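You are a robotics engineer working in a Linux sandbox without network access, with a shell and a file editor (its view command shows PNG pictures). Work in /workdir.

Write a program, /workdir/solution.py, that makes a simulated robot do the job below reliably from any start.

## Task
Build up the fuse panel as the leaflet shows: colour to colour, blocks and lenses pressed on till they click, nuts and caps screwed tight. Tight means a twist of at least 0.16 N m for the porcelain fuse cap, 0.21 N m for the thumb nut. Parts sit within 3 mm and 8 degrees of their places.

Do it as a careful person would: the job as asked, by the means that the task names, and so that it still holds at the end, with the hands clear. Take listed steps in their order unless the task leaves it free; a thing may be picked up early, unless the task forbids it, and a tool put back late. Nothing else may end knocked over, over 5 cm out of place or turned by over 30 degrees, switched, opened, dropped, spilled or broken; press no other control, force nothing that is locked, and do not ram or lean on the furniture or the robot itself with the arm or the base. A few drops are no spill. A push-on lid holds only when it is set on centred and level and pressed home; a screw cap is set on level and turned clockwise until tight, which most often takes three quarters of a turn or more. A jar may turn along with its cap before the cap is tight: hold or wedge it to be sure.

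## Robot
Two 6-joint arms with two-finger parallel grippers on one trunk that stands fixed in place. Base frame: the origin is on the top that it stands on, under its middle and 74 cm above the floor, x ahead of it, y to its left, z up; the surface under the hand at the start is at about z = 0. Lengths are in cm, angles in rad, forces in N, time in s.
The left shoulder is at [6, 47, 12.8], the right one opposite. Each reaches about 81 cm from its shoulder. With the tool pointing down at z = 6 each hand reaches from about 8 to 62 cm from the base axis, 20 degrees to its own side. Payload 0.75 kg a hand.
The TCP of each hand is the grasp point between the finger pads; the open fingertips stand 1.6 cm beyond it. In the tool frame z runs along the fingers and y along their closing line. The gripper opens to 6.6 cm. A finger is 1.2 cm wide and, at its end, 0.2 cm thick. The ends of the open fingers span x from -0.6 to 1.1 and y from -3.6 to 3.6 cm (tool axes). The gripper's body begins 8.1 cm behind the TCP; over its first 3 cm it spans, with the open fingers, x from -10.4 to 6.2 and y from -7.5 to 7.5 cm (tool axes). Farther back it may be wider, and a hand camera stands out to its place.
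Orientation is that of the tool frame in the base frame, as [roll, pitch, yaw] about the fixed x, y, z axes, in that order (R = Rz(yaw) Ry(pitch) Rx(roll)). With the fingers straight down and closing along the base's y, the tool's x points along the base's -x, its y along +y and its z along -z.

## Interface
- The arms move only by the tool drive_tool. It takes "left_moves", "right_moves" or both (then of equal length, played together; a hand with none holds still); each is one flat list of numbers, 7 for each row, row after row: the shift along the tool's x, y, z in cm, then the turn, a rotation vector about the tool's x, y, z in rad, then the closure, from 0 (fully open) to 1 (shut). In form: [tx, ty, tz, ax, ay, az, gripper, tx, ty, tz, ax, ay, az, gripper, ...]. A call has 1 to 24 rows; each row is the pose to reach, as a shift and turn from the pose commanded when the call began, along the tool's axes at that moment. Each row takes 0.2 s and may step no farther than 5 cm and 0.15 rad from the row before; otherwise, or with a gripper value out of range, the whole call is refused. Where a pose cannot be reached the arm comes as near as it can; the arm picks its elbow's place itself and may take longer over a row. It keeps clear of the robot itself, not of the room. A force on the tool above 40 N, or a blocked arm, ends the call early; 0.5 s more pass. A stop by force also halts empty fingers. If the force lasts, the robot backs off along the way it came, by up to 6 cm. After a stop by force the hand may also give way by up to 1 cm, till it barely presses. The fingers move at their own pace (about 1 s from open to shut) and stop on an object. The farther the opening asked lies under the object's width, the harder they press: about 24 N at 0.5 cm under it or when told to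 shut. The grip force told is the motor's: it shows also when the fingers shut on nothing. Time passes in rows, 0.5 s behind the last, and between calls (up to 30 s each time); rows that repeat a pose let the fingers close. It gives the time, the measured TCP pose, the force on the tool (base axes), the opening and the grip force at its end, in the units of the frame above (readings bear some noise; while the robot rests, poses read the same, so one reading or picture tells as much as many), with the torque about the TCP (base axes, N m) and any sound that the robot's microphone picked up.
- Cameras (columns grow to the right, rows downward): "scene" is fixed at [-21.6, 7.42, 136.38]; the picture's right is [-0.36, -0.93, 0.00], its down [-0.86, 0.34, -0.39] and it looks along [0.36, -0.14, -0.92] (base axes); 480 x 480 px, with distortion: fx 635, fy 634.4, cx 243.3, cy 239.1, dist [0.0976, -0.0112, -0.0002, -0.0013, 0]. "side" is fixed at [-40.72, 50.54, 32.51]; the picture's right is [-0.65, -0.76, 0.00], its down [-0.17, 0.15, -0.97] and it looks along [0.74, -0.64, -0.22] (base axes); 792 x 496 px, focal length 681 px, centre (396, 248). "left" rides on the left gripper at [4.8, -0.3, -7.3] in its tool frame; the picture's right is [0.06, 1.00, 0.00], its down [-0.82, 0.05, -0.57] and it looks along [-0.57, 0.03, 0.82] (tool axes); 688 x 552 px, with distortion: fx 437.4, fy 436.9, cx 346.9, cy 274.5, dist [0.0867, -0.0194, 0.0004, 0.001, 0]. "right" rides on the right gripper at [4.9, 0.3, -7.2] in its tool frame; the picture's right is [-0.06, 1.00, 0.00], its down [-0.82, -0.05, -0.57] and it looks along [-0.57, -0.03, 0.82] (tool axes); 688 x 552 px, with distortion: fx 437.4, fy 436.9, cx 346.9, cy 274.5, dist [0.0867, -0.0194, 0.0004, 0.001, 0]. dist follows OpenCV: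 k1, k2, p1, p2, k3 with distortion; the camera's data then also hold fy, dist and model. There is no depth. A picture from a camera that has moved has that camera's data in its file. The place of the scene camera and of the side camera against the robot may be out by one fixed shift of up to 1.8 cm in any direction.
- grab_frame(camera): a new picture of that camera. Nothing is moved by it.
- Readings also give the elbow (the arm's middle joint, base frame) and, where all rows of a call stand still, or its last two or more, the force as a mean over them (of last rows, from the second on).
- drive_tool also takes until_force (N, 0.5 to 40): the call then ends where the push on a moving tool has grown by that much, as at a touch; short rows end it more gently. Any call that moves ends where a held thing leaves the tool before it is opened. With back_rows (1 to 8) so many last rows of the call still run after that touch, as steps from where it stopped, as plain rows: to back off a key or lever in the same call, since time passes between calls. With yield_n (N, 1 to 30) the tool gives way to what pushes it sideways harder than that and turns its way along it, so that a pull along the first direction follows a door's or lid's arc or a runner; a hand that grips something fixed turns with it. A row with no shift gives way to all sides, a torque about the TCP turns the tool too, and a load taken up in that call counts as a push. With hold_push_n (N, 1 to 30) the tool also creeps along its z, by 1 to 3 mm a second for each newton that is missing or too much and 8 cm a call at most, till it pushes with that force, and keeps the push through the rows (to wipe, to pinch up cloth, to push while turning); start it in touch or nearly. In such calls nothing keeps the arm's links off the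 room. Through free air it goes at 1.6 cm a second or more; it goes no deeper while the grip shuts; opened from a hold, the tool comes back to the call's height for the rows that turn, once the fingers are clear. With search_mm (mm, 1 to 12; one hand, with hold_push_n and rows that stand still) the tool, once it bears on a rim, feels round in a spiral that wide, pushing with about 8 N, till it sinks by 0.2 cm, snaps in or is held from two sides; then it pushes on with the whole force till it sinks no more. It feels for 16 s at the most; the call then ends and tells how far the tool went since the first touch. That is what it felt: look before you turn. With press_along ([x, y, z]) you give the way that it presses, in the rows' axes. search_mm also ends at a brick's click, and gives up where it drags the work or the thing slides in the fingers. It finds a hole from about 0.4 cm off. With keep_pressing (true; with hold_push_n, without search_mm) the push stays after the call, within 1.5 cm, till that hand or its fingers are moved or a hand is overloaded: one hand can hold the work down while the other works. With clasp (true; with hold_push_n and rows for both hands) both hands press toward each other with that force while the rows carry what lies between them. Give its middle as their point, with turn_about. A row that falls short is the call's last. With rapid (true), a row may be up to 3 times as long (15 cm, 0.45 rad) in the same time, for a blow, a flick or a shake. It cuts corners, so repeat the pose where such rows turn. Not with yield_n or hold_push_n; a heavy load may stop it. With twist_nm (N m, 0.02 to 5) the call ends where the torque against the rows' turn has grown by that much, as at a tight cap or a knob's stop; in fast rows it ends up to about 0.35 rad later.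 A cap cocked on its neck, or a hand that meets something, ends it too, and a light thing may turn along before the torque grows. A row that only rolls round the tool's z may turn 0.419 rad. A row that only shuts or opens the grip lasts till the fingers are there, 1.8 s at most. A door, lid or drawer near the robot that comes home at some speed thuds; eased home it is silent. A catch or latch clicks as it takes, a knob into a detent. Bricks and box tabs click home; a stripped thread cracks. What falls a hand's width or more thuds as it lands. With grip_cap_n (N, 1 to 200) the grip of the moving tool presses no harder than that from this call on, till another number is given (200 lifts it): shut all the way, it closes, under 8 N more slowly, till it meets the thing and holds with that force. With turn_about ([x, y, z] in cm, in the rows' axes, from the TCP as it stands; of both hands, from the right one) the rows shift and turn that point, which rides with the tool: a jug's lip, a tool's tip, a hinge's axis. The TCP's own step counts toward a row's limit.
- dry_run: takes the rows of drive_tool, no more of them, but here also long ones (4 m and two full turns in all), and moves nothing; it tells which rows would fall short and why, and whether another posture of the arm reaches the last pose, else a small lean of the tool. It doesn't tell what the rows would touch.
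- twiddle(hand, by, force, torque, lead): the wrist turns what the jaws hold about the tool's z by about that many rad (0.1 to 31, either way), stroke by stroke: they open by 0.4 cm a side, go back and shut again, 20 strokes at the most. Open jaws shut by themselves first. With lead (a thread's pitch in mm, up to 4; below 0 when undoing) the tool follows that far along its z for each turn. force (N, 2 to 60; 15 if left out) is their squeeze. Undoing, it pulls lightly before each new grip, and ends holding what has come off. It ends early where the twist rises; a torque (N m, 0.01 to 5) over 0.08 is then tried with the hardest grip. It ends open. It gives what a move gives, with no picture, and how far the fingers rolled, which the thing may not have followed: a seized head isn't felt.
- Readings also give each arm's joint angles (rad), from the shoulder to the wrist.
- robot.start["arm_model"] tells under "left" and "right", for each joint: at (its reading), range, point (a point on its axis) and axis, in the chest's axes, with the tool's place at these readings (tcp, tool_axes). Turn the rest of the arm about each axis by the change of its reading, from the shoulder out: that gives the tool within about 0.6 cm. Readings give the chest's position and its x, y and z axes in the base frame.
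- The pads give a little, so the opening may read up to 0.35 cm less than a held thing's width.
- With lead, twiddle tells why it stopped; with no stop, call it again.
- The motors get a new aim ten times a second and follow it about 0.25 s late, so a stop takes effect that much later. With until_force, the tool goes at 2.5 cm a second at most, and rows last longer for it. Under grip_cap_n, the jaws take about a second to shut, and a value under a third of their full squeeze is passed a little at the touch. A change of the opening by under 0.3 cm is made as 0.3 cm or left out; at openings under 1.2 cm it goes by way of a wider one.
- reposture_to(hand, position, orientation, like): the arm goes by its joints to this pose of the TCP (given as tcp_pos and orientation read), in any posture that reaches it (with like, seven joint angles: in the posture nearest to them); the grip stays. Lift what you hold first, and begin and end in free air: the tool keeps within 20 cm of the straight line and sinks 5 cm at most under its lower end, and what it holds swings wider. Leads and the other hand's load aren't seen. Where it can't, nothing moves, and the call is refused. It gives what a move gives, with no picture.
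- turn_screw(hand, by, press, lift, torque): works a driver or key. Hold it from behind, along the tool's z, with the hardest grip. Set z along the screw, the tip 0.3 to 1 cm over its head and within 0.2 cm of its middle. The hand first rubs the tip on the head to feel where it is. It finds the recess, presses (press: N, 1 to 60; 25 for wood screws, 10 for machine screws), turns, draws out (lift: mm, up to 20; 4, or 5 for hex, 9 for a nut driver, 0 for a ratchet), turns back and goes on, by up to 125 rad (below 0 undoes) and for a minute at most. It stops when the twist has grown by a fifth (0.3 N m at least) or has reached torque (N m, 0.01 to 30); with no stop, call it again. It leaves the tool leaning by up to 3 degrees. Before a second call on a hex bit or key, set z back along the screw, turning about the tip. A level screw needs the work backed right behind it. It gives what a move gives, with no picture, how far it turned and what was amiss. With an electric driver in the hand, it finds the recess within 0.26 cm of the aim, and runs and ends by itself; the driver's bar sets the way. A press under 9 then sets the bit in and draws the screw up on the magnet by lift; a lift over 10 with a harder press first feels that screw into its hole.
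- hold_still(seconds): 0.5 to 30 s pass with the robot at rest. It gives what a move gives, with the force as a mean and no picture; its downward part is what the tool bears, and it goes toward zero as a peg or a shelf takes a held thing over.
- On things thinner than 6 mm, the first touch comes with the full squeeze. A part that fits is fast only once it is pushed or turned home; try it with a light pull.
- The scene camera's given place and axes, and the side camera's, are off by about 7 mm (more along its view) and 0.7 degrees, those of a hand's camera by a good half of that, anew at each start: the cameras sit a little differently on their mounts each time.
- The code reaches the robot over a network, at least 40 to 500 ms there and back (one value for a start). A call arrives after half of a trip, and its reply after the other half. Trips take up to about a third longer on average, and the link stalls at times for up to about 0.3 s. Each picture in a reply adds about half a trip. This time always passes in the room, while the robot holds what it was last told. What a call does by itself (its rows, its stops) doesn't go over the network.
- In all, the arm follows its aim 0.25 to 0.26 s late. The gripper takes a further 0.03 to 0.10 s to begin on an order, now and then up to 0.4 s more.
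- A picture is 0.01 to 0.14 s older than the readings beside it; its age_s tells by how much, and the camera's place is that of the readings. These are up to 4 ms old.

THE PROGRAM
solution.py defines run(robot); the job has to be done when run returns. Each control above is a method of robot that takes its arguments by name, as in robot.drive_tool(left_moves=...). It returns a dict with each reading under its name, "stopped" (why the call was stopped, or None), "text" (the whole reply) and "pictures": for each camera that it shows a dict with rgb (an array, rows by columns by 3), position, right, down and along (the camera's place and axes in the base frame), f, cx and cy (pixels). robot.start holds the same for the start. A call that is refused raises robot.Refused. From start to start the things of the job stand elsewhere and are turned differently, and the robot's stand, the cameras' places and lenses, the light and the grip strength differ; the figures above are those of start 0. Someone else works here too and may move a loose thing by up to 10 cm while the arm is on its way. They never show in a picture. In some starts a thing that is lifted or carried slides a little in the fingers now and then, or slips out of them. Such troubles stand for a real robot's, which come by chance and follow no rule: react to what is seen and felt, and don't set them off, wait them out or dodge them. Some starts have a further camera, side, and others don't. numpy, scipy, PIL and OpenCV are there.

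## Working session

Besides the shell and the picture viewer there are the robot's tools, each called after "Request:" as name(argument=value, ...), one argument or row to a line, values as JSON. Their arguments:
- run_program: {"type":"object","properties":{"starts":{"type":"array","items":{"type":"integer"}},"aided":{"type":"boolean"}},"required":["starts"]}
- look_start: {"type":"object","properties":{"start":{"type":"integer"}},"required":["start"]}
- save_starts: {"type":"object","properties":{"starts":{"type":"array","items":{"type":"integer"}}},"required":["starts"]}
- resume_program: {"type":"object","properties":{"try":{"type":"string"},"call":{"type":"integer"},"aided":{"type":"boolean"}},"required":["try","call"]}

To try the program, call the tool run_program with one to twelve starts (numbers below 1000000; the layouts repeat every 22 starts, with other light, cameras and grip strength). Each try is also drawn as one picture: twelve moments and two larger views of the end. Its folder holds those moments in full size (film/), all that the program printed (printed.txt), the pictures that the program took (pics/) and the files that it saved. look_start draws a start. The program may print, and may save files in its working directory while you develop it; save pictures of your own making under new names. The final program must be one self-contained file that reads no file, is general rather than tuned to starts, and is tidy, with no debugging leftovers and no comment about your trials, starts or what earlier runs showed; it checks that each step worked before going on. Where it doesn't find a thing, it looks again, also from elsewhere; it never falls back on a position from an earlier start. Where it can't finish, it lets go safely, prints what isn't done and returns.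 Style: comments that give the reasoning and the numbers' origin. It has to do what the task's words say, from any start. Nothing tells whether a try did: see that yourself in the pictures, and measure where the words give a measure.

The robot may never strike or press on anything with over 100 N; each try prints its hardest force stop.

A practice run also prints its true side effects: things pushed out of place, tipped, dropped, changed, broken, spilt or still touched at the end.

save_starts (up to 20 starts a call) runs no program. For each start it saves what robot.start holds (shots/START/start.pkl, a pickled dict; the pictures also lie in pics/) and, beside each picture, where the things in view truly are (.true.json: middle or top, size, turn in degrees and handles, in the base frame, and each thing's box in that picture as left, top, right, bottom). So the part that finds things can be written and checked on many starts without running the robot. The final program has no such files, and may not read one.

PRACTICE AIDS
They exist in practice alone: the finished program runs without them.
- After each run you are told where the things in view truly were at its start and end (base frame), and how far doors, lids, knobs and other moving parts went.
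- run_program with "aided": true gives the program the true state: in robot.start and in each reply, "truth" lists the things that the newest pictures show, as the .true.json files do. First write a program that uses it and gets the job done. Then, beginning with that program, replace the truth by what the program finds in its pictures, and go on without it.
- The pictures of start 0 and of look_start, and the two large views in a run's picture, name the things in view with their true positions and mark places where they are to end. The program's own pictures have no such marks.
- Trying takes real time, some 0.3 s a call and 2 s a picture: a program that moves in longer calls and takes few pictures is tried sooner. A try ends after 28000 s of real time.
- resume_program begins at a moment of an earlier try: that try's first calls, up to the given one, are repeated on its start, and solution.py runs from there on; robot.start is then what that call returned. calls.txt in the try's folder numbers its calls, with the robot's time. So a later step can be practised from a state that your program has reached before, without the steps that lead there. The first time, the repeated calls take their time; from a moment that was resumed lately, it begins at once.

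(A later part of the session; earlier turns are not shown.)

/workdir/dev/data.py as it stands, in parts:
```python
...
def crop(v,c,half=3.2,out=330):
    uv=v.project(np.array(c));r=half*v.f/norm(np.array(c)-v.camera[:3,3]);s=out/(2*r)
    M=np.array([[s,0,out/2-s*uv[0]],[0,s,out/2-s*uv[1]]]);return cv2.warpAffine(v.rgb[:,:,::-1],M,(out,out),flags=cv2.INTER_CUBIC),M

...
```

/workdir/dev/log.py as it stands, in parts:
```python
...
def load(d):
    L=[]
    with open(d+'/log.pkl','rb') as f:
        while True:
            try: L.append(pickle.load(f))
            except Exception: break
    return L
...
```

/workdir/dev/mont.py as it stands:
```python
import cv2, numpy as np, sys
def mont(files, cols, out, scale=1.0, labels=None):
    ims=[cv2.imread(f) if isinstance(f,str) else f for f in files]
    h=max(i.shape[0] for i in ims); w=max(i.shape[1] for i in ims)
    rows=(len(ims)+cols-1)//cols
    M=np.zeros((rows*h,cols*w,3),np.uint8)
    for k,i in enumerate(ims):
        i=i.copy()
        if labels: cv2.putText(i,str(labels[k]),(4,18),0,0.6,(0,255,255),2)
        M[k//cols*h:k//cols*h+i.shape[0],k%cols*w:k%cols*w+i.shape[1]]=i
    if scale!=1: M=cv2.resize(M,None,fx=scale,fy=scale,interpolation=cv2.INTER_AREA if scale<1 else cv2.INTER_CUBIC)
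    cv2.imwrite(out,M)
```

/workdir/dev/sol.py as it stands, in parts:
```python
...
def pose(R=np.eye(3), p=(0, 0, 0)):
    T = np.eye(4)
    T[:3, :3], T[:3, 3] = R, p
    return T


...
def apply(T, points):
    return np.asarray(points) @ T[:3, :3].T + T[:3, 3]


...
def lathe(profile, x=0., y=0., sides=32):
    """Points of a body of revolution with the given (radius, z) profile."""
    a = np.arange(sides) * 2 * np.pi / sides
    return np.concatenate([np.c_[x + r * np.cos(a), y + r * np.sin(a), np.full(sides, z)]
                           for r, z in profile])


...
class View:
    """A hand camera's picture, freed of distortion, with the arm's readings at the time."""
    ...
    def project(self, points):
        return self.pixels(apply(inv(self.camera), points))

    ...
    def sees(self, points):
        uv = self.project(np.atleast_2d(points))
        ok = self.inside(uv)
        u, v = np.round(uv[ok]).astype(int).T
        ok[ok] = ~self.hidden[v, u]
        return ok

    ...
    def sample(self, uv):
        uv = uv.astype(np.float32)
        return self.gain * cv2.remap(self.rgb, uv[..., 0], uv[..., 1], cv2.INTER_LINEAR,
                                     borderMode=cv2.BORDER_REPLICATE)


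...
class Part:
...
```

```bash
cd /workdir/src; cat s9_building.py s9z_run.py
```

```text
# ---------------------------------------------------------------- building

Job = namedtuple('Job', 'kind colour place')
JOBS = ([Job('block', colour, place) for colour, place in CLIPS.items()]
        + [Job(kind, colour, place) for kind in ('ring', 'cartridge')
           for colour, place in SOCKETS.items()]
        + [Job('cover', 'grey', (0., 0.))]
        + [Job('nut', 'brass', place) for place in STUDS]
        + [Job('lens', 'orange', place) for place in LAMPS]
        + [Job('cap', 'white', place) for place in SOCKETS.values()])

# Heights of a part's underside above the table. entry: where it strikes if it
# is off its place. rest: how far it goes in under a light push. home: where it
# ends. floor: what lies below this cannot be seen then.
Seat = namedtuple('Seat', 'entry rest home floor')
SEATS = {'block': Seat(2.1, 1.6, 1.5, 2.2), 'ring': Seat(4., 3.1, 3.1, 4.1),
         'cartridge': Seat(4.9, 4.1, 3.5, 5.), 'cover': Seat(5.96, 4., 4., 4.),
         'nut': Seat(5.96, 5.1, 4.35, 4.4), 'lens': Seat(5.49, 4.65, 4.5, 4.6),
         'cap': Seat(4.5, 3.97, 3.05, 4.5)}
CLICKING = ('block', 'lens')
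HOVER = 9.3     # a held part's underside clears the cartridges and the caps
# tips: the fingertips' height while they turn it. angle: how far it turns from
# the thread's start until it is tight. twist: the twist that the task asks for.
Thread = namedtuple('Thread', 'tips angle twist')
THREADS = {'nut': Thread(4.9, 38., .21), 'cap': Thread(7.1, 18.8, .16)}
WRIST_FRICTION = .08        # N m; it shows in the wrist's reading
PADS = np.array([.32, 0, TIP])      # where the pads hold a knurl by the whole of its flats
NEARLY = (.3, .3, .2, .004, .004, .02)      # spread of the panel's pose as the hand sees it
TRIES = 7


def clearance(kind):
    """The opening that frees a part in the panel. A block has a socket right beside it."""
    return KINDS[kind].width + (.8 if kind == 'block' else 1.4)


def at_home(job):
    return Part(job.kind, job.colour, shift(*job.place, SEATS[job.kind].home))


def sits_well(job, part):
    """Whether a part, as measured, is within the task's 3 mm and 8 degrees of its place.

    A picture reads a lean about 1 degree too small, and a block or a cartridge,
    whose foot is hidden, about 0.13 cm too high.
    """
    step = difference(part.pose, at_home(job).pose)
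    too_high = step[2] - .13 * (job.kind in ('block', 'cartridge'))
    return norm(step[:2]) < .3 and too_high < .27 and norm(step[3:5]) < .095


def seen_in_place(view, panel, job):
    """The part as the view shows it in its place, in the panel's frame."""
    part, seat = at_home(job), SEATS[job.kind]
    model, guess = in_air(part.model, seat.floor - seat.home), panel @ part.pose
    lean = .15 if job.kind == 'cartridge' else .03      # only a cartridge has room to lean
    drawing = dict(behind='any', spacing=4)
    spread = (.12, .12, .4, lean, lean, .02)
    raised = shift(z=.5) @ guess
    other = scan(view, model, raised, np.array([0, 0, .6, 2 * lean, 2 * lean, 0]), behind='any')
    home = fit(view, model, guess, spread, (10, 6, 4), **drawing)
    off = fit(view, model, guess, spread, (10, 6, 4), start=other, **drawing)
    found = off if off.quality > home.quality + .05 else home
    return replace(part, pose=inv(panel) @ found.pose, score=found.quality)


class Builder(Handler):
    """Builds the parts into the panel with the right hand."""

    def __init__(self, robot):
        super().__init__(robot)
        self.arm = self.arms['right']

    def holding_at(self, job, height, turn):
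        """The tool's pose that holds the load upright over its place."""
        return self.scene.panel @ pose(rot_z(turn), (*job.place, height)) @ inv(self.load.held.pose)

    def load_place(self):
        """The middle of the load's underside, in the panel's frame."""
        return (inv(self.scene.panel) @ self.arm.tool @ self.load.held.pose)[:3, 3]

    def awkwardness(self, terrain, T, opening):
        """The cost of a pose over the panel; it is less if the camera faces the panel's middle."""
        in_view = -T[:3, 0] @ (self.scene.panel[:3, 3] - T[:3, 3])
        return terrain.cost(self.arm, T, opening) - .05 * in_view

    def best_turn(self, job):
        """The load's turn on the panel that leaves the arm most room."""
        terrain, arm, seat = Terrain(self.scene), self.arm, SEATS[job.kind]
        first, last = JOINT_LOW[5], JOINT_HIGH[5]
        if job.kind in THREADS:
            first, last = terrain.free_roll(arm, self.holding_at(job, seat.home, 0))

        def cost(turn):
            low = arm.solve(self.holding_at(job, seat.home, turn))
            if low is None:
                return np.inf
            wished = first + 1 if job.kind in THREADS else 0
            return (self.awkwardness(terrain, self.holding_at(job, HOVER, turn), arm.width)
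                    + .3 * abs(low[5] - wished) + 5 * (not first < low[5] < last))

        return min({'cover': [0], 'block': [0, np.pi]}.get(job.kind, HEADINGS), key=cost)

    def locate_panel(self, view, hidden=None):
        """Refine the panel's pose as this posture sees it, so that the arm's errors cancel."""
        found = fit(view, panel_model(self.scene.built), level(self.scene.panel), NEARLY, (16, 8, 4),
                    hidden=hidden, spacing=4)
        if found.quality > .55:
            self.scene.panel = found.pose
        return found.quality > .55

    def take_aim(self):
        """Measure the load and the panel in one picture."""
        view = self.arm.look()
        held = self.refit(view, 'any')
        if angle_between(held.pose[:3, 2], -Z) > .3:
            raise Trouble(f'the {held} has turned in the fingers')
        if not self.locate_panel(view, screened(view, held)):
            raise Trouble('the panel is not where it was')

    def has_entered(self, job):
        seat, place = SEATS[job.kind], self.load_place()
        return norm(place[:2] - job.place) < .6 and place[2] < (seat.entry + seat.rest) / 2

    def insert(self, job):
        """Lower the load into its place as far as it goes under a light push."""
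        arm, seat, turn = self.arm, SEATS[job.kind], self.best_turn(job)
        self.travel(arm, self.holding_at(job, HOVER, turn))
        for _ in range(3):
            self.take_aim()
            arm.heard = ''
            above = self.holding_at(job, seat.entry + .3, turn)
            if arm.slide(above, .3, until_force=12):
                arm.settle(above, self.load.held.pose[:3, 3], .05)
                arm.slide(self.holding_at(job, seat.rest - .2, turn), .2, until_force=8)
            if not self.has_entered(job) and self.load_place()[2] < seat.entry + .5:
                if arm.press(9, search_mm=4):
                    # The search leaves the command aside; a stop by force puts it back on the hand.
                    arm.drive([shift(z=.3)], until_force=1)
            if self.has_entered(job) or 'snap' in arm.heard:
                return
            arm.slide(shift(z=HOVER - self.load_place()[2]) @ arm.tool, .3)
        raise Trouble(f'the {self.load.held} does not go into its place')

    def press_home(self, job, again):
        """Press the load home, no harder than it takes; whether it has got there.

        Under a push the soft arm bends aside, by up to 0.6 mm for each newton,
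        so it is steered back at each step.
        """
        arm, start, seat = self.arm, self.arm.tool, SEATS[job.kind]
        heights, steered = [self.load_place()[2]] * 2, np.zeros(3)

        def is_home(slack):
            if job.kind in CLICKING:
                return 'snap' in arm.heard
            sinking = heights[-2] - heights[-1] > .1
            return heights[-1] < seat.home + (-.2 if sinking else slack)

        # The load's height is known to 0.2 cm, a ring's only to 0.4. What goes in
        # freely is therefore pressed hard only once a picture has shown it too high.
        # A cartridge may stick part of the way in, so it is given less benefit of the doubt.
        slack = (.5 if seat.rest == seat.home else .05) - .3 * again
        for force in (*range(10, 30, 3), 30):       # 30 N is the most that can be asked for
            if is_home(slack):
                break
            aside = np.clip(apply(start, PADS) - apply(arm.tool, PADS), -.4, .4) * [1, 1, 0]
            arm.press(force, 1.2, aside)
            steered += aside
            heights.append(self.load_place()[2])
        arm.press(1.5, 1., -steered)
        if job.kind == 'cartridge':     # it stays leaning as it is let go
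            arm.settle(shift(z=arm.tool[2, 3] - start[2, 3]) @ start, PADS, .08, 3)
        # What was home already does not click again, but bears the push without sliding in the fingers.
        return is_home(max(slack, .2)) or again and heights[-1] > seat.home - .4

    def let_go(self, kind):
        self.load = None
        self.arm.set_opening(clearance(kind))

    def turn_hand(self, start, roll, speed, **options):
        """From the pose start, turn the hand about the pads' middle till its last joint is at roll."""
        arm, axis = self.arm, shift(*apply(start, PADS))
        angle = roll - inverse(arm.shoulder, start)[5]
        poses = [axis @ pose(rot_z(-part)) @ inv(axis) @ start
                 for part in np.linspace(0, angle, int(10 * abs(angle)) + 2)]
        path = [arm.solve(T) for T in poses]
        if any(q is None for q in path):
            raise Trouble('the wrist cannot turn there')
        return arm.follow(path, speed, **options) and poses[-1]

    def regrip(self, job, roll):
        """Let go of a nut or cap, turn the open hand back, and shut the fingers on it again."""
        arm = self.arm
        with suppress(Slipped):
            arm.press(1.5)      # takes off the push, so that the arm does not jump
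        self.let_go(job.kind)
        R = attitude(yaw_of(arm.tool @ pose(DOWN)))
        tips = apply(self.scene.panel, [*job.place, THREADS[job.kind].tips])
        arm.settle(self.turn_hand(pose(R, tips - R @ PADS), roll, .95), PADS, .08, 3)
        arm.set_opening(0)
        if abs(arm.width + .15 - KINDS[job.kind].width) > .3:
            raise Trouble(f'the {job.kind} is not on its thread')

    def tighten(self, job, wanted):
        """Turn on in small steps till the wrist reads the twist wanted; the most that it kept up."""
        arm, twists, most = self.arm, [0.], 0.
        for step in range(36):
            # A cap gains 0.5 N m in a whole step; a nut's thread and the pads yield far more.
            angle = .008 if job.kind == 'cap' and twists[-1] > .15 else .025
            arm.drive([shift(*PADS) @ pose(rot_z(angle)) @ shift(*-PADS)] * 2)
            twists.append(arm.twist)
            # Once the knurl is squeezed out to the pads' edge, a sideways push passes for twist.
            aside = apply(inv(self.scene.panel) @ arm.tool, PADS)[:2] - job.place
            if norm(aside) > .42 or arm.width < KINDS[job.kind].width - .32:
                break
            most = max(most, min(np.mean(twists[-2:]), min(twists[-2:]) + .03))
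            runs_freely = step > 10 and max(twists[-10:]) < .2
            if most > wanted or runs_freely:
                break
        return most

    def screw(self, job, again):
        """Run the nut or cap in the fingers down its thread, stroke by stroke, and tighten it."""
        arm, thread = self.arm, THREADS[job.kind]
        first, last = Terrain(self.scene).free_roll(arm, arm.tool)
        if again and self.load_place()[2] > SEATS[job.kind].home + .3:
            with suppress(Slipped):     # in case it sits cocked
                self.turn_hand(arm.tool, first, .5, hold_push_n=3)
        wanted, enough = (margin * thread.twist + WRIST_FRICTION for margin in (1.5, 1.25))
        turned = 0.
        while turned < thread.angle + 25:
            begin = arm.posture[5]
            # A stop takes effect late, so the hand goes slowly where the thread may end.
            gently = again or turned + last - begin > thread.angle - 2
            # The report of a slip also comes when the pads ride over the knurl's corners.
            with suppress(Slipped):
                if self.turn_hand(arm.tool, last, .3 if gently else .85, hold_push_n=3,
                                  twist_nm=.8 * thread.twist) is False:
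                    if arm.posture[5] > last - 1:
                        turned += arm.posture[5] - begin
                        self.regrip(job, max(first, last - 1.5))
                        begin = arm.posture[5]
                    most = self.tighten(job, wanted)
                    if most > wanted:
                        return True
                    if most > enough:       # a weak grip may not pass on the whole margin
                        wanted = max(wanted - .02, enough)
                    turned += 4 * (most == 0)       # the panel may have shifted: give up soon
            turned += max(arm.posture[5] - begin, 1)
            self.regrip(job, first)
        raise Trouble(f'the {job.kind} does not get tight')

    def fasten(self, job, again=False):
        """Make the load fast in its place and leave it there; whether it felt right."""
        try:
            return (self.screw if job.kind in THREADS else self.press_home)(job, again)
        finally:
            self.leave(job)

    def leave(self, job):
        """Open the fingers before anything else, lest they lift the panel, and draw back."""
        self.let_go(job.kind)
        self.scene.built[JOBS.index(job):] = [at_home(job)]
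        self.arm.slide(shift(z=4.5) @ self.arm.tool, .3)

    def install(self, job):
        try:
            self.insert(job)
        except MISHAPS:
            if self.has_entered(job):
                self.leave(job)
            raise
        return self.fasten(job)

    def poses_over(self, job, height, opening, axis=Z):
        """Poses with the fingertips at a height over a place, the best first.

        If the part's axis leans, the fingers are to close the way that it leans.
        """
        terrain, panel = Terrain(self.scene), self.scene.panel
        point = apply(panel, np.r_[job.place, height] + [0, RIB_Y * (job.kind == 'cover'), 0])
        headings = HEADINGS
        if job.kind in ('block', 'cover'):
            headings = yaw_of(panel) + QUARTER * (job.kind == 'block') + np.array([0, np.pi])
        options = []
        for R in map(attitude, headings):
            T = pose(R, point - R @ PADS)
            if self.arm.solve(T) is not None:
                cost = self.awkwardness(terrain, shift(z=max(HOVER + 1 - height, 0)) @ T, opening)
                options.append((cost + 10 * abs(R[:, 0] @ axis)
                                + .2 * abs(self.arm.solve(T)[5] - self.arm.posture[5]), T))
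        return [T for cost, T in sorted(options, key=lambda option: option[0]) if cost < np.inf]

    def find_seated(self, job):
        """The part as it sits in its place, from up to three sides; None if it is not there."""
        index, home = JOBS.index(job), at_home(job)
        self.scene.built[index:] = [home]
        poses = self.poses_over(job, home.points[:, 2].max() + 2.5, clearance(job.kind))
        readings, votes = [], 0
        while poses and len(readings) < 3:
            self.travel(self.arm, poses[0])
            view = self.arm.look()
            if job.kind != 'cover':     # the cover would be compared with itself
                self.locate_panel(view)
            part = seen_in_place(view, self.scene.panel, job)
            if part.score > .48:        # an empty place scores 0.3 at the most
                votes += 1 if sits_well(job, part) else -1
            if votes > 0:
                if job.kind == 'cover':
                    # It has 0.12 cm of play; what is measured of that is partly the arm's error.
                    step = np.clip(.6 * difference(part.pose, home.pose), -.12, .12)
                    home.pose = nudged(home.pose, step * [1, 1, 0, 0, 0, 1])
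                return part
            readings.append(part)
            poses = [T for T in poses if angle_between(T[:3, 0], poses[0][:3, 0]) > 1]
        there = [part for part in readings
                 if part.score > .4 and norm(part.pose[:2, 3] - job.place) < .5]
        if there:
            return max(there, key=lambda part: part.score - .2 * sits_well(job, part))
        del self.scene.built[index:]
        return None

    def take_again(self, job, part):
        """Take hold of a part that is in its place, but is not home or leans."""
        arm, panel, height = self.arm, self.scene.panel, part.pose[2, 3]
        axis = (panel @ part.pose)[:3, 2]
        arm.opening = min(clearance(job.kind) + 8 * norm(axis[:2]), FULL_WIDTH)
        poses = self.poses_over(job, height + BUILD_GRIPS[job.kind], arm.opening, axis)
        if not poses:
            raise Trouble(f'there is no room to take the {part} again')
        upright = replace(part, pose=panel @ shift(*job.place, height))
        grip = grip_at(arm, upright, poses[0])._replace(opening=arm.opening)
        self.travel(arm, grip.tool @ shift(z=-grip.back))
        self.approach(arm, grip.tool)
        if not self.grasp(upright, grip):
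            raise Trouble(f'the {part} is not in its place')

    def find_panel(self):
        """Look for the panel anew, in case it has been moved."""
        model = panel_model(self.scene.built)
        for turn in (0, 1, -1, 2, -2):
            view = self.look_at(self.arm, self.scene.panel[:3, 3], 30, turn)
            covered = any(part.kind == 'cover' for part in self.scene.built)
            found = view and (find_plate(view, model, 4.3 if covered else 2.5, ON_TABLE)
                              or fit(view, model, level(self.scene.panel), ON_TABLE))
            if found and found.quality > .6:
                self.scene.panel = level(found.pose)
                return
        raise Trouble('the panel is nowhere to be seen')

    def find_stray(self, colour):
        """A part of this colour that lies on the panel, placed by sight lines from several sides."""
        lines = []
        for turn in (0, 1.3, -1.3, 2.6):
            view = self.look_at(self.arm, self.scene.panel[:3, 3] + 3 * Z, 27, turn)
            middle = view and self.scene.stray_patch(view, colour)
            if middle is not None:
                way = view.ground(middle, 0) - view.camera[:3, 3]
                lines.append((view, middle, np.eye(3) - np.outer(way, way) / (way @ way)))
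        for some in (*combinations(lines, 3), *combinations(lines, 2)):
            across = np.concatenate([plane for _, _, plane in some])
            eyes = np.concatenate([plane @ view.camera[:3, 3] for view, _, plane in some])
            point = np.linalg.lstsq(across, eyes, rcond=None)[0]
            if abs(across @ point - eyes).max() < .6 and 1.8 < point[2] < 8:
                # It is read as if the table lay just under it.
                view, middle, _ = some[0]
                floor = shift(z=max(point[2] - 1.5, BOARD[2]))
                view.camera = inv(floor) @ view.camera
                part = identify(view, colour, middle)
                return part and replace(part, pose=floor @ part.pose)
        return None

    def salvage(self, job):
        """If a small part has fallen on the panel, take it back to the table."""
        part = None if job.kind in ('cap', 'cover') else self.find_stray(job.colour)
        if part is None:
            return
        arm, planner, moves = self.arm, Planner(self.scene, self.arms, None), []
        for heading, depth in product(closing_headings(part), (.6, .2, -.2)):
            R = attitude(heading)
            grip = grip_at(arm, part, pose(R, part.waist - R @ [PAD, 0, TIP - depth]))
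            moves.append(Move(planner.grip_cost(grip) - depth + .2 * grip.span, grip, None))
        move = cheapest(moves)
        target = move and next(planner.set_downs(part, move.grip, 0, False), None)
        if target is None:
            raise Trouble(f'the {part} lies on the panel, out of reach')
        grip = move.grip
        self.scene.failed_grips.append(grip.tool)
        arm.opening = grip.opening
        self.travel(arm, grip.tool @ shift(z=-grip.back))
        arm.slide(grip.tool, .3, until_force=10)
        if not self.grasp(part, grip, tolerance=1.):
            raise Trouble(f'the {part} could not be taken off the panel')
        self.load = self.load._replace(part=target[1])
        if not arm.slide(shift(z=4.5) @ arm.tool, .3, until_force=12):
            self.let_go(job.kind)
            raise Trouble(f'the {part} is stuck on the panel')
        self.put_down(target[1])

    def make_room(self):
        """Move a part from between the panel and the arm's base, before the cover narrows that gap."""
        def gap(part):
            beyond = abs(apply(inv(self.scene.panel), part.waist)[:2]) - np.array(BOARD[:2]) / 2
            return norm(np.maximum(beyond, 0)) + norm((part.waist - self.arm.shoulder)[:2]) - BASE_RADIUS

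        checked = []
        for _ in range(5):
            part = next((part for part in self.scene.loose if part.kind in ('nut', 'lens')
                         and part.score > SURE and gap(part) < 10), None)
            move = part and Planner(self.scene, self.arms, part).search(part, 2 - part.upright)
            if move is None:
                return
            if not self.look_ahead(part, move, checked) and self.pick(part, move.grip):
                self.put_down(move.target)

    def build(self, job):
        """Build one part in, and see that it sits well. After a mishap, go on from what is seen."""
        fast = False
        for attempt in range(TRIES):
            try:
                part = None
                if attempt == 0:
                    self.make_room()
                else:
                    lost = self.empty_hands()
                    self.find_panel()
                    part = self.find_seated(job)
                    if part is None and (lost or not self.candidates(job.kind, job.colour)
                                         or attempt > 1):
                        self.salvage(job)
                if part is None or not (fast and sits_well(job, part)):
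                    fast = False
                    if part is None:
                        self.fetch(job.kind, job.colour)
                        fast = self.install(job)
                    else:
                        self.take_again(job, part)
                        fast = self.fasten(job, again=True)
                    part = self.find_seated(job)
                if not (part and fast and sits_well(job, part)):
                    raise Trouble(f'the {job.colour} {job.kind} is not home in its place')
                return
            except MISHAPS:
                if attempt == TRIES - 1:
                    raise

    def stand_down(self):
        """Put back what is still held, and take both hands clear of the work."""
        with suppress(*MISHAPS):
            self.empty_hands()
        self.load = None
        for arm in self.arms.values():
            with suppress(*MISHAPS):
                self.park(arm)


def run(robot):
    builder, to_do = Builder(robot), list(JOBS)
    try:
        builder.survey()
        while to_do:
            builder.build(to_do[0])
            del to_do[0]
        print('The panel is built up.')
    except MISHAPS as trouble:
        print(f'Stopped, as {trouble}.')
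        print('Not done: ' + ', '.join(f'{job.colour} {job.kind}' for job in to_do) + '.')
    builder.stand_down()
```

```bash
cd /workdir/dev; cat exp5.py; echo ------; cat exp6.py; echo ------; cat st1.py; echo -----; cat st2.py; echo -----; cat rg1.py; echo ----; cat ed.py; cat build.py; cat mk.sh; cat m4.py; cat rp.py; ls /workdir /workdir/runs 2>/dev/null | head -50
```

```text
import traceback,re,os,glob,functools
np.set_printoptions(precision=2,suppress=True,linewidth=200)
B=None
def say(*a): B.robot.note(kind='say',text=' '.join(str(x) for x in a))
def extra(r): return ' | '.join(l for l in r['text'].split('\n') if 'out of reach' in l or not re.match(r'(clock|left|right|chest|stops so far)',l)).replace('(right hand): the ','').replace('stopped in row','STOP').replace('force on the tool changed by as much as was asked','force').split('; the commanded')[0]
def state(a):
    s=''
    if B.load is not None and B.load.grip.arm is a:
        p=inv(B.scene.panel)@a.tool@B.load.held.pose;s='part %s tilt %.1f'%(p[:3,3],np.degrees(np.arccos(min(p[2,2],1))))
    elif B.scene.panel is not None:
        p=inv(B.scene.panel)@a.tool;s='tips %s tilt %.1f'%(apply(p,TIP*Z),np.degrees(np.arccos(min(-p[2,2],1))))
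    return '%s q6 %.3f F %s tw %.3f w %.2f/%.0f %s'%(s,a.joints[5],a.reply[a.hand+'_force'],a.twist,a.width,a.reply[a.hand+'_finger_force'],extra(a.reply))
def hook(cls,name,after=None,before=None):
    f=getattr(cls,name)
    @functools.wraps(f)
    def g(s,*a,**k):
        if before: before(s,*a,**k)
        r=f(s,*a,**k)
        if after: after(s,r,*a,**k)
        return r
    setattr(cls,name,g)
VERB=[False]
for nm in ('slide','settle','press','set_opening'):
    hook(Arm,nm,lambda s,r,*a,nm=nm,**k:VERB[0] and say('  ',nm,*[('%.2f'%x) for x in a if np.isscalar(x)],k or '',state(s)))
hook(Builder,'turn_hand',lambda s,r,start,roll,speed,**k:k.get('twist_nm') and say('   stroke',state(s.arm)[:150],truth(JOB[0].kind,np.array(JOB[0].place))[0]))
JOB=[None];TW=[]
hook(Builder,'screw',None,lambda s,job,again:(JOB.__setitem__(0,job),verb(False)))
hook(Builder,'regrip',lambda s,r,*a:say('   hold',state(s.arm)))
hook(Builder,'fasten',lambda s,r,job,again=False:say(' fasten',job.kind,again,'->',r))
hook(Builder,'take_again',None,lambda s,job,part:(say(' take_again',job.kind),verb(True)))
hook(Builder,'salvage',lambda s,r,job:verb(False),lambda s,job:(say(' salvage',job.kind),verb(True)))
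hook(Builder,'find_stray',lambda s,r,c:say(' stray',r and (str(r),apply(inv(s.scene.panel),r.waist),r.pose[:3,2],'%.2f'%r.score),'truth',truth(JOB[0].kind,np.zeros(2),16)))
hook(Handler,'empty_hands',lambda s,r:say(' empty_hands lost',r))
hook(Builder,'build',None,lambda s,job:JOB.__setitem__(0,job))
hook(Arm,'drive',lambda s,r,*a,**k:TW.append('%.2f'%s.twist+('!'+s.reply['heard'] if s.reply.get('heard') else '')))
hook(Builder,'tighten',lambda s,r,job,m:say('   tighten',r>m,'%.2f'%r,*TW,state(s.arm)),lambda s,job,m:TW.clear())
def verb(v): VERB[0]=v
hook(Builder,'install',lambda s,r,job:verb(False),lambda s,job:(dump(s,'install',job),verb(True)))
pd=lambda p:p and dict(p.__dict__)
hook(Handler,'inspect',lambda s,r,arm,part:say(' inspect',arm.hand,part,part.waist,'%.2f'%part.score,'->',r and (r.waist-part.waist,'%.2f up %.1f'%(r.score,r.pose[2,2]))),lambda s,arm,part:s.robot.note(kind='inspect',part=pd(part)))
hook(Handler,'choose',lambda s,r,k,c:say(' choose',r[0],'cost %.1f'%r[1].cost,r[1].grip.arm.hand,'tilt %.0f'%np.degrees(np.arccos(-r[1].grip.tool[2,2])),r[1].target and r[1].target.waist))
hook(Handler,'search',None,lambda s,k,c,p:say(' search',k,c,p[0]))
OLD={}
def refit0(s,view,behind='table'): OLD['h']=s.load.held;s.robot.note(kind='refit',held=pd(s.load.held),behind=behind,panel=s.scene.panel)
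hook(Handler,'refit',lambda s,r,*a:say(' refit',r.pose[:3,3],difference(r.pose,OLD['h'].pose)[[0,2,4]]*[10,10,57],'%.2f w %.2f'%(r.score,s.load.grip.arm.width)),refit0)
hook(Builder,'take_aim',lambda s,r:say(' aim',difference(s.scene.panel,OLD['p'])*[10,10,10,57,57,57],'%.2f %d'%(OLD['f'].quality,OLD['f'].count)),lambda s:OLD.update(p=level(s.scene.panel)))
_fit=fit
def fit(*a,**k): OLD['f']=_fit(*a,**k);return OLD['f']
def truth(kind,xy,far=3.2):
    T=B.arm.reply.get('truth') or [];tr=[t for t in T if t['name']=='fuse panel']
    if tr:
        TP=pose(rot_z(np.radians(tr[0]['yaw'])),[*tr[0]['centre'][:2],0])
        return [(apply(inv(TP),t['centre'])[:2]-xy,t['tilt'],t['foot_top_z']) for t in T if kind in t['name'] and norm(apply(inv(TP),t['centre'])[:2]-xy)<far],tr[0]['centre'][:2],tr[0]['yaw']
_sip=seen_in_place
def seen_in_place(view,panel,job):
    r=_sip(view,panel,job)
    B.robot.note(kind='seated',job=tuple(job),panel=panel,built=[pd(p) for p in B.scene.built]);B.arm.drive([np.eye(4)])
    say(' seated',job.kind,r.pose[:3,3]-[*job.place,SEATS[job.kind].home],'tilt %.1f q %.2f'%(np.degrees(np.arccos(min(r.pose[2,2],1))),r.score),sits_well(job,r),'truth',truth(job.kind,np.array(job.place)))
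    return r
def trouble(s):
    if sys.exc_info()[1] is None and OLD.get('t'): say('TROUBLE',OLD.pop('t'));verb(False)
import sys
_ti=Trouble.__init__
def ti(s,m): _ti(s,m);B and (say('TROUBLE',m,[f.name for f in traceback.extract_stack()[-7:-1] if f.name!='g']),print('trouble:',m[:60]),verb(False))
Trouble.__init__=ti
def dump(b,label,job=None):
    b.arm.drive([np.eye(4)])
    st=dump_state(b,label);st['job']=job and JOBS.index(job);st['label']=label
    st['load']=b.load and (pd(b.load.part),(b.load.grip.arm.hand,*b.load.grip[1:]),pd(b.load.held))
    os.makedirs('/workdir/states',exist_ok=True);r=b.arm.reply
    pickle.dump(st,open('/workdir/states/%.1f_%.2f_%.2f.pkl'%(r['clock'],*r['right_tcp_pos'][:2]),'wb'))
    say('@@',label,job and job[:2],'call',b.robot.n,'t',r['clock'])
def resume(robot):
    r=robot.start;key=np.array([r['clock'],*r['right_tcp_pos'][:2]])
    f=min(glob.glob('/workdir/states/*.pkl'),key=lambda f:norm(np.array(os.path.basename(f)[:-4].split('_'),float)-key));st=pickle.load(open(f,'rb'))
    r['pictures']={h:dict(right=X,down=Y,along=Z,position=Z) for h in('left','right')}
    b=Builder(robot);load_state(b,st);print('resumed',os.path.basename(f),key)
    for a in b.arms.values(): a.take(r)
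    if st['load']: p,g,h=st['load'];b.load=Load(Part(**p),Grip(b.arms[g[0]],*g[1:]),Part(**h))
    return b,st
def run(robot):
    global B
    robot=Logged(robot);first=0
    try:
        if robot.start['clock']>0:
            B,st=resume(robot);first=st['job'];B.robot.note(kind='state',label='resumed',state=st)
            if st['label']=='install':
                JOB[0]=JOBS[first]
                try: B.install(JOBS[first]);B.find_seated(JOBS[first]);first+=1
                except Trouble: pass
        else:
            B=Builder(robot);B.survey()
            say('survey',[(len(a.sightings),round(a.fingers.quality,2)) for a in B.arms.values()],B.scene.panel[:3,3],' '.join('%s %.2f,'%(p,p.score) for p in B.scene.loose))
        for job in JOBS[first:][:globals().get('COUNT',99)]:
            dump(B,'job',job)
            try: B.build(job)
            except Trouble as e:
                print('FAILED',job,e);say('FAILED',job)
                break
        globals().get('AFTER',lambda:0)()
        B.stand_down();print('clock',B.arm.reply['clock'],'calls',robot.n)
    except Exception: print(traceback.format_exc()[-900:])

hook(Arm,'drive',lambda s,r,*a,**k:'out of reach' in s.reply['text'] and say('  GUARD',s.hand,s.read[:3,3],s.joints,re.search(r'out of reach.*?(\(.*\))',s.reply['text'])[1]))
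hook(Handler,'pick',lambda s,r,part,grip:say(' picked',part,r))
------
JOBS[:]=[JOBS[i] for i in (0,3,6,8,9,12,15)]
DROPPED=set()
_insert=Builder.insert
def insert(s,job):
    if job.kind!='cover' and job not in DROPPED:
        DROPPED.add(job);g=np.random.default_rng(int(abs(s.scene.panel[0,3])*1000)+len(DROPPED))
        at=job._replace(place=tuple(np.clip(np.array(job.place)+g.uniform(-6,6,2),[-11,-5],[11,5])))
        s.travel(s.arm,s.holding_at(at,HOVER,s.best_turn(job)))
        s.arm.set_opening(6);s.arm.drive([np.eye(4)]*8);s.arm.set_opening(0)
        s.arm.look();s.arm.drive([np.eye(4)])
        say('DROPPED',job.kind,at.place,'truth',truth(job.kind,np.zeros(2),25))
        raise Slipped('staged')
    return _insert(s,job)
Builder.insert=insert
_build=Builder.build
def build(s,job):
    try: _build(s,job)
    except Trouble as e:
        print('FAILED',job,e);say('FAILED',job,e)
        with suppress(Trouble): s.empty_hands()
        s.load=None;del s.scene.built[JOBS.index(job):];JOBS.remove(job)
Builder.build=build
TRIES=4
------
from m4 import *
from mont import mont
import re
def cases(runs):
    for d in runs:
        L,b,V,S=rerun(d);seen=set();job=None
        for e in L:
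            if e['name']=='note' and e['kw'].get('kind')=='state': st=e['kw']['state']
            if e['name']=='note' and e['kw'].get('kind')=='say':
                t=e['kw']['text'];m=re.match(r"@@ job \('(\w+)', '(\w+)'",t)
                if m: job=m.groups()
                if t.startswith(' stray'):
                    load_state(b,st)
                    yield d,e['n'],job,b,[lz for lz in V if lz.n<=e['n']][-5:],job not in seen,[x for x in L if x['n']<=e['n'] and x['r'].get('truth')][-1]['r']['truth']
                    seen.add(job)
RUNS=['015_start%d'%s for s in (0,1,2,3,5,7)]
if __name__=='__main__':
    ims=[];lab=[]
    for d,n,job,b,V,first,tr in cases(RUNS):
        if first: ims.append(V[1].view().rgb[:,:,::-1]);lab.append('%s %d %s'%(d[9:],n,job[0]))
    mont(ims,5,'../v/st1.png',.55,lab);print(len(ims))
-----
from m4 import *
from mont import mont
ims=[];lab=[]
for d,rng in (('015_start1',(276,335)),('015_start3',(284,332)),('015_start0',(205,232)),('015_start5',(260,310))):
    L,b,V,S=rerun(d)
    for lz in V:
        if rng[0]<=lz.n<=rng[1]:
            v=lz.view();T=[x for x in L if x['n']<=lz.n and x['r'].get('truth')][-1]['r']['truth']
            for t in T:
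                if t['name']=='red gauge ring' and v.sees(np.array(t['centre']))[0] and norm(np.array(t['centre'])-v.camera[:3,3])<24:
                    ims.append(crop(v,t['centre'],2.2,200)[0]);lab.append('%s %d t%d d%d'%(d[9:],lz.n,t['tilt'],norm(np.array(t['centre'])-v.camera[:3,3])))
print(t);mont(ims,9,'../v/st2.png',1,lab);print(len(ims))
-----
from m4 import *
import glob,os
out=[]
for d in sorted(os.path.basename(x) for x in glob.glob('../runs/014_*')+glob.glob('../runs/015_*')+glob.glob('../runs/012_*')):
    L,b,V,S=rerun(d);tr={e['n']:e['r']['truth'] for e in L if e['r'].get('truth')}
    for lz in V:
        if lz.note.get('kind')=='inspect' and lz.note['part']['kind']=='ring':
            v=lz.view();p=Part(**lz.note['part']);m=measure(v,p,(24,10,4))
            if m.score<.6: continue
            T=tr[min(tr,key=lambda n:abs(n-lz.n-.4))];t=[t for t in T if t['name']==p.colour+' gauge ring' and norm(np.array(t['centre'])-m.waist)<2]
            w=v.window(m.waist,3);w.arm=None;w.rgb=w.rgb.copy();w.rim=w.rim.copy();w.hidden=w.hidden.copy();w.known_classes=None;w.truth=w.note=None
            out.append((d,lz.n,dict(w.__dict__),dict(m.__dict__),t[0]['tilt'] if t else None))
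pickle.dump(out,open('/tmp/rings.pkl','wb'));print(len(out))
----
def sub(path, old, new):
    path='/workdir/src/'+[f for f in __import__('os').listdir('/workdir/src') if f.startswith(path if path!='s9' else 's9_')][0]
    s=open(path).read()
    assert s.count(old)==1,(path,old[:60],s.count(old))
    open(path,'w').write(s.replace(old,new))
def between(path, a, b, new):
    path='/workdir/src/'+[f for f in __import__('os').listdir('/workdir/src') if f.startswith(path if path!='s9' else 's9_')][0]
    s=open(path).read();assert s.count(a)==1,(a,s.count(a));i=s.index(a);j=len(s) if b is None else s.index(b,i)
    open(path,'w').write(s[:i]+new+s[j:])
import sys,glob,os
os.chdir('/workdir')
core=''.join(open(f).read() for f in sorted(glob.glob('src/s*.py')))
open('dev/sol.py','w').write(core)
if len(sys.argv)>1:
    extra=''.join('\n\n'+open('dev/'+f).read() for f in sys.argv[1:] if f!='final')
    open('solution.py','w').write(core+extra)
cd /workdir/dev && python3 build.py log.py state.py "$@" && cd .. && python3 -c "import solution" && echo built
from rp import *
def at(d,call):
    L=load('../runs/'+d);b=Builder(Fake(L))
    e=[e for e in L if e['name']=='note' and e['kw'].get('kind')=='state' and e['n']<=call][-1]
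    load_state(b,e['kw']['state'])
    r=[x for x in L if x['n']<=e['n'] and 'left_width' in x['r']][-1]['r']
    for a in b.arms.values(): a.take(r)
    return b,L
def show(b,T,name='t.png',extra=[]):
    h=np.maximum(T.known,0);u=b.scene.unknown_heights()
    im=np.dstack([np.clip(h*25,0,255),np.clip(h*12,0,255),np.clip(u*25,0,255)]).astype(np.uint8)
    for p in extra: im[cells(p)]=(0,255,0)
    cv2.imwrite('../v/'+name,cv2.resize(im[::-1,::-1],None,fx=1.6,fy=1.6,interpolation=cv2.INTER_NEAREST))
if __name__=='__main__':
    b,L=at('012_start9',900)
    print([(str(p),p.waist,p.pose[:3,2],round(p.score,2)) for p in b.scene.loose],b.scene.panel[:3,3],yaw_of(b.scene.panel))
    p=b.candidates('cap','white')[0];P=Planner(b.scene,b.arms,p);show(b,P.terrain,extra=[p.points])
    print(P.picks(p))
    for arm,heading,turn in product((P.left,P.right),closing_headings(p),(0,QUARTER,-QUARTER)):
        turning = rot(-turn * attitude(heading)[:, 1])
        if turn and (turning @ p.pose[:3, 2])[2] < p.pose[2, 2] + .5: continue
        for tilt in (-np.sign(turn) * np.radians([35, 45, 55]) if turn else np.radians([0, 20, -20, 35, -35])):
            R=attitude(heading,tilt);tool=pose(R,p.waist-R@[PAD,0,TIP-.8]);q=inverse(arm.shoulder,tool)
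            f,bd=arm_points(arm,q,6.) if q is not None else (None,None)
            print(arm.hand,round(np.degrees(heading)),round(turn,1),round(np.degrees(tilt)),q,q is not None and ('%.2f %.2f %.2f'%(arm.leeway(q).min(),sunk(f,P.terrain.close),sunk(bd,P.terrain.near))))
from data import *
import pickle,zlib
exec(open('state.py').read())
class Lazy:
    def __init__(s,arm,e,reply,note): s.arm,s.e,s.reply,s.note,s.n=arm,e,reply,note,e['n']
    def view(s):
        s.arm.take(s.reply);c=dict(s.e['r']['pictures'][s.arm.hand]);c['rgb']=rgb(c);v=View(s.arm,c);v.n=s.n;v.note=s.note;v.truth=s.e['r'].get('truth');return v
def rerun(d,base=None):
    L=load('../runs/'+d);b=Handler(Fake(L));V=[];note={};reply=L[0]['r']
    states=[e['kw']['state'] for e in (load('../runs/'+base) if base else L) if e['name']=='note' and e['kw'].get('kind')=='state']
    if states: load_state(b,states[0])
    for e in L[1:]:
        if 'left_width' in e['r']: reply=e['r']
        if e['name']=='note' and e['kw'].get('kind')!='say': note=e['kw']
        if e['name']=='grab_frame': V.append(Lazy(b.arms[e['kw']['camera']],e,reply,note));note={}
    return L,b,V,states
def held_overlay(v,held,half=2.6,out=260,**kw):
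    return overlay(v,in_air(held.model),v.tool@held.pose,apply(v.tool@held.pose,[0,0,KINDS[held.kind].height/2]),half,out,**kw)
def recal(b,d):
    c,P=pickle.load(open(f'/tmp/cal_{d}.pkl','rb'))
    for h,a in b.arms.items(): a.offset,a.flex,a.mount=c[h]
    b.scene.panel=P
def noted(d,kind,base=None):
    """(view, note) for notes that follow their picture"""
    L,b,V,S=rerun(d,base);byn={lz.n:lz for lz in V};last=None
    for e in L:
        if e['name']=='grab_frame': last=byn[e['n']]
        if e['name']=='note' and e['kw'].get('kind')==kind: yield last,e['kw'],b
/workdir:
dev
pics
runs
shots
solution.py
src
src_014
start0
states
v

/workdir/runs:
003_start0
004_start0
004_start1
004_start2
004_start3
005_start0
005_start1
005_start11
005_start12
005_start16
005_start3
005_start6
005_start9
006_start0
006_start12
006_start3
006_start6
007_start0
007_start3
007_start6
008_start0
008_start1
008_start12
008_start3
008_start6
009_start3
010_start3
011_start0
011_start1
011_start12
011_start6
011_start9
012_start0
012_start1
012_start10
012_start11
012_start2
```

```bash
cd /workdir/dev; cat > rg2.py <<'EOF'
from m4 import *
from mont import mont
R=pickle.load(open('/tmp/rings.pkl','rb'))
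rows=[];ims=[];lab=[]
for d,n,w,m,tilt in R:
    v=View.__new__(View);v.__dict__.update(w);p=Part(**m)
    if not p.upright or tilt is None: continue
    def ring(r,z):
        pts=apply(p.pose,lathe([(r,z)]));ok=v.sees(pts);return np.log(v.sample(v.project(pts)[None])[0].sum(-1)),ok
    prof=[]
    for r in (.5,.6,.66,.72,.78,.85,.95,1.05):
        a,ok=ring(r,1.78);b,ok2=ring(1.0,1.78);prof.append(np.median((a-b)[ok&ok2]) if (ok&ok2).any() else np.nan)
    rows.append((d,n,p.colour,tilt,p.distance,p.score,np.array(prof)))
    if tilt>90 or len(rows)%12==0:
        ims.append(crop(v,p.waist,2.,200)[0]);lab.append('%s %d t%d %.2f'%(d[2:],n,tilt,prof[2]))
for r in rows:
    if r[3]>90: print(r)
P=np.array([r[6] for r in rows if r[3]<90]);print(len(P));print(np.nanpercentile(P,[0,5,25,50,75,95,100],axis=0).round(2))
mont(ims,8,'../v/rg2.png',1,lab)
EOF
python3 rg2.py
```

```text
('015_start1', 314, 'red', 180, np.float64(13.164001352538804), np.float64(0.730096903467694), array([-0.46, -0.1 , -0.05, -0.02, -0.02, -0.02, -0.01,  0.  ], dtype=float32))
('015_start1', 316, 'red', 180, np.float64(14.109730048211484), np.float64(0.8028667486690599), array([-0.44, -0.09, -0.04, -0.03, -0.02, -0.01,  0.  ,  0.  ], dtype=float32))
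195
[[-1.43 -1.14 -0.94 -0.53 -0.08 -0.04 -0.02 -0.01]
 [-1.04 -0.68 -0.53 -0.4  -0.05 -0.02 -0.01 -0.01]
 [-0.54 -0.41 -0.33 -0.24 -0.03 -0.01 -0.   -0.  ]
 [-0.4  -0.35 -0.26 -0.19 -0.02 -0.    0.    0.  ]
 [-0.29 -0.28 -0.2  -0.15 -0.01  0.    0.    0.  ]
 [-0.19 -0.15 -0.12 -0.08  0.01  0.01  0.01  0.01]
 [ 0.01  0.05  0.04  0.02  0.02  0.03  0.01  0.01]]
```

View /workdir/v/rg2.png

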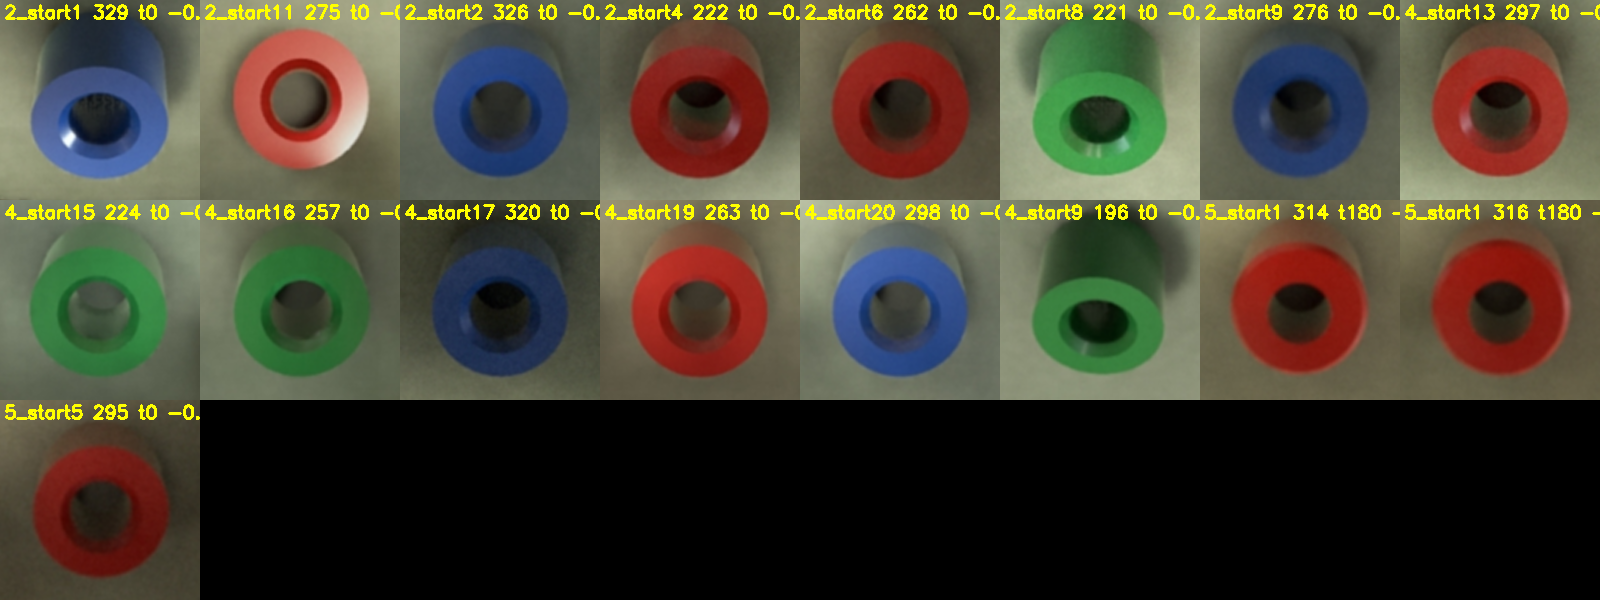

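```bash
cd /workdir/dev; cat > rg3.py <<'EOF'
from m4 import *
from mont import mont
R=pickle.load(open('/tmp/rings.pkl','rb'))
rows=[];ims=[];lab=[]
for d,n,w,m,tilt in R:
    v=View.__new__(View);v.__dict__.update(w);p=Part(**m)
    if not p.upright or tilt is None: 
        print('lying',d,n,tilt,p.pose[:3,2],p.score);continue
    pts=apply(p.pose,lathe([(.72,1.78),(.92,1.78)]));ok=v.sees(pts).reshape(2,-1).all(0)
    a,b=np.log(v.sample(v.project(pts).reshape(2,-1,2))+10)
    e=abs(a-b).mean(1)[ok]
    rows.append((np.median(e),np.percentile(e,70),d,n,p.colour,tilt,round(p.distance),round(p.score,2),ok.sum(),v,p))
rows.sort(key=lambda r:r[0])
for r in rows[:20]: print(r[:9]);ims.append(crop(r[9],r[10].waist,2.,200)[0]);lab.append('%s %d t%d'%(r[2][2:],r[3],r[5]))
mont(ims,10,'../v/rg2.png',1,lab)
print(np.percentile([r[0] for r in rows],[5,10,25,50,75]))
EOF
python3 rg3.py
```

```text
lying 015_start3 288 90 [ 0.94  0.33 -0.  ] 0.6702634955214558
lying 015_start3 293 90 [-0.94 -0.33 -0.  ] 0.6562577800183453
lying 015_start3 321 90 [-0.79  0.62 -0.  ] 0.6209612316409289
lying 015_start3 330 90 [ 0.76 -0.65 -0.  ] 0.8064266483222678
(np.float32(0.023608962), np.float32(0.03445007), '015_start1', 314, 'red', 180, 13, np.float64(0.73), np.int64(32))
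(np.float32(0.038488112), np.float32(0.060449183), '015_start1', 316, 'red', 180, 14, np.float64(0.8), np.int64(32))
(np.float32(0.10608558), np.float32(0.18619893), '014_start19', 236, 'green', 0, 13, np.float64(0.97), np.int64(32))
(np.float32(0.1191996), np.float32(0.14560495), '014_start19', 328, 'blue', 0, 14, np.float64(0.95), np.int64(32))
(np.float32(0.12819731), np.float32(0.17044169), '012_start7', 313, 'blue', 0, 13, np.float64(0.96), np.int64(32))
(np.float32(0.12926793), np.float32(0.17561278), '014_start19', 281, 'red', 0, 14, np.float64(0.94), np.int64(32))
(np.float32(0.13048089), np.float32(0.17883383), '014_start21', 205, 'green', 0, 14, np.float64(0.99), np.int64(32))
(np.float32(0.13563295), np.float32(0.22086075), '014_start18', 208, 'green', 0, 13, np.float64(0.95), np.int64(32))
(np.float32(0.1358889), np.float32(0.16809118), '014_start15', 242, 'green', 0, 13, np.float64(0.96), np.int64(32))
(np.float32(0.13782036), np.float32(0.21678308), '012_start11', 229, 'green', 0, 13, np.float64(0.96), np.int64(32))
(np.float32(0.14258084), np.float32(0.19715814), '012_start6', 239, 'green', 0, 13, np.float64(0.96), np.int64(32))
(np.float32(0.14455691), np.float32(0.18968609), '015_start5', 235, 'red', 0, 13, np.float64(0.95), np.int64(32))
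(np.float32(0.144649), np.float32(0.17372744), '012_start9', 231, 'green', 0, 13, np.float64(0.98), np.int64(32))
(np.float32(0.1453228), np.float32(0.2149753), '014_start15', 305, 'red', 0, 13, np.float64(0.96), np.int64(32))
(np.float32(0.14563298), np.float32(0.17967671), '014_start12', 228, 'green', 0, 13, np.float64(0.96), np.int64(32))
(np.float32(0.14591464), np.float32(0.17825298), '014_start20', 295, 'blue', 0, 12, np.float64(0.96), np.int64(32))
(np.float32(0.14618902), np.float32(0.18090512), '014_start12', 302, 'blue', 0, 13, np.float64(0.97), np.int64(32))
(np.float32(0.14782819), np.float32(0.21342517), '014_start13', 300, 'red', 0, 13, np.float64(0.97), np.int64(32))
(np.float32(0.14860272), np.float32(0.22382045), '012_start11', 279, 'red', 0, 13, np.float64(0.95), np.int64(32))
(np.float32(0.14970744), np.float32(0.24366178), '014_start16', 257, 'green', 0, 13, np.float64(0.96), np.int64(32))
[0.14 0.15 0.17 0.21 0.27]
```

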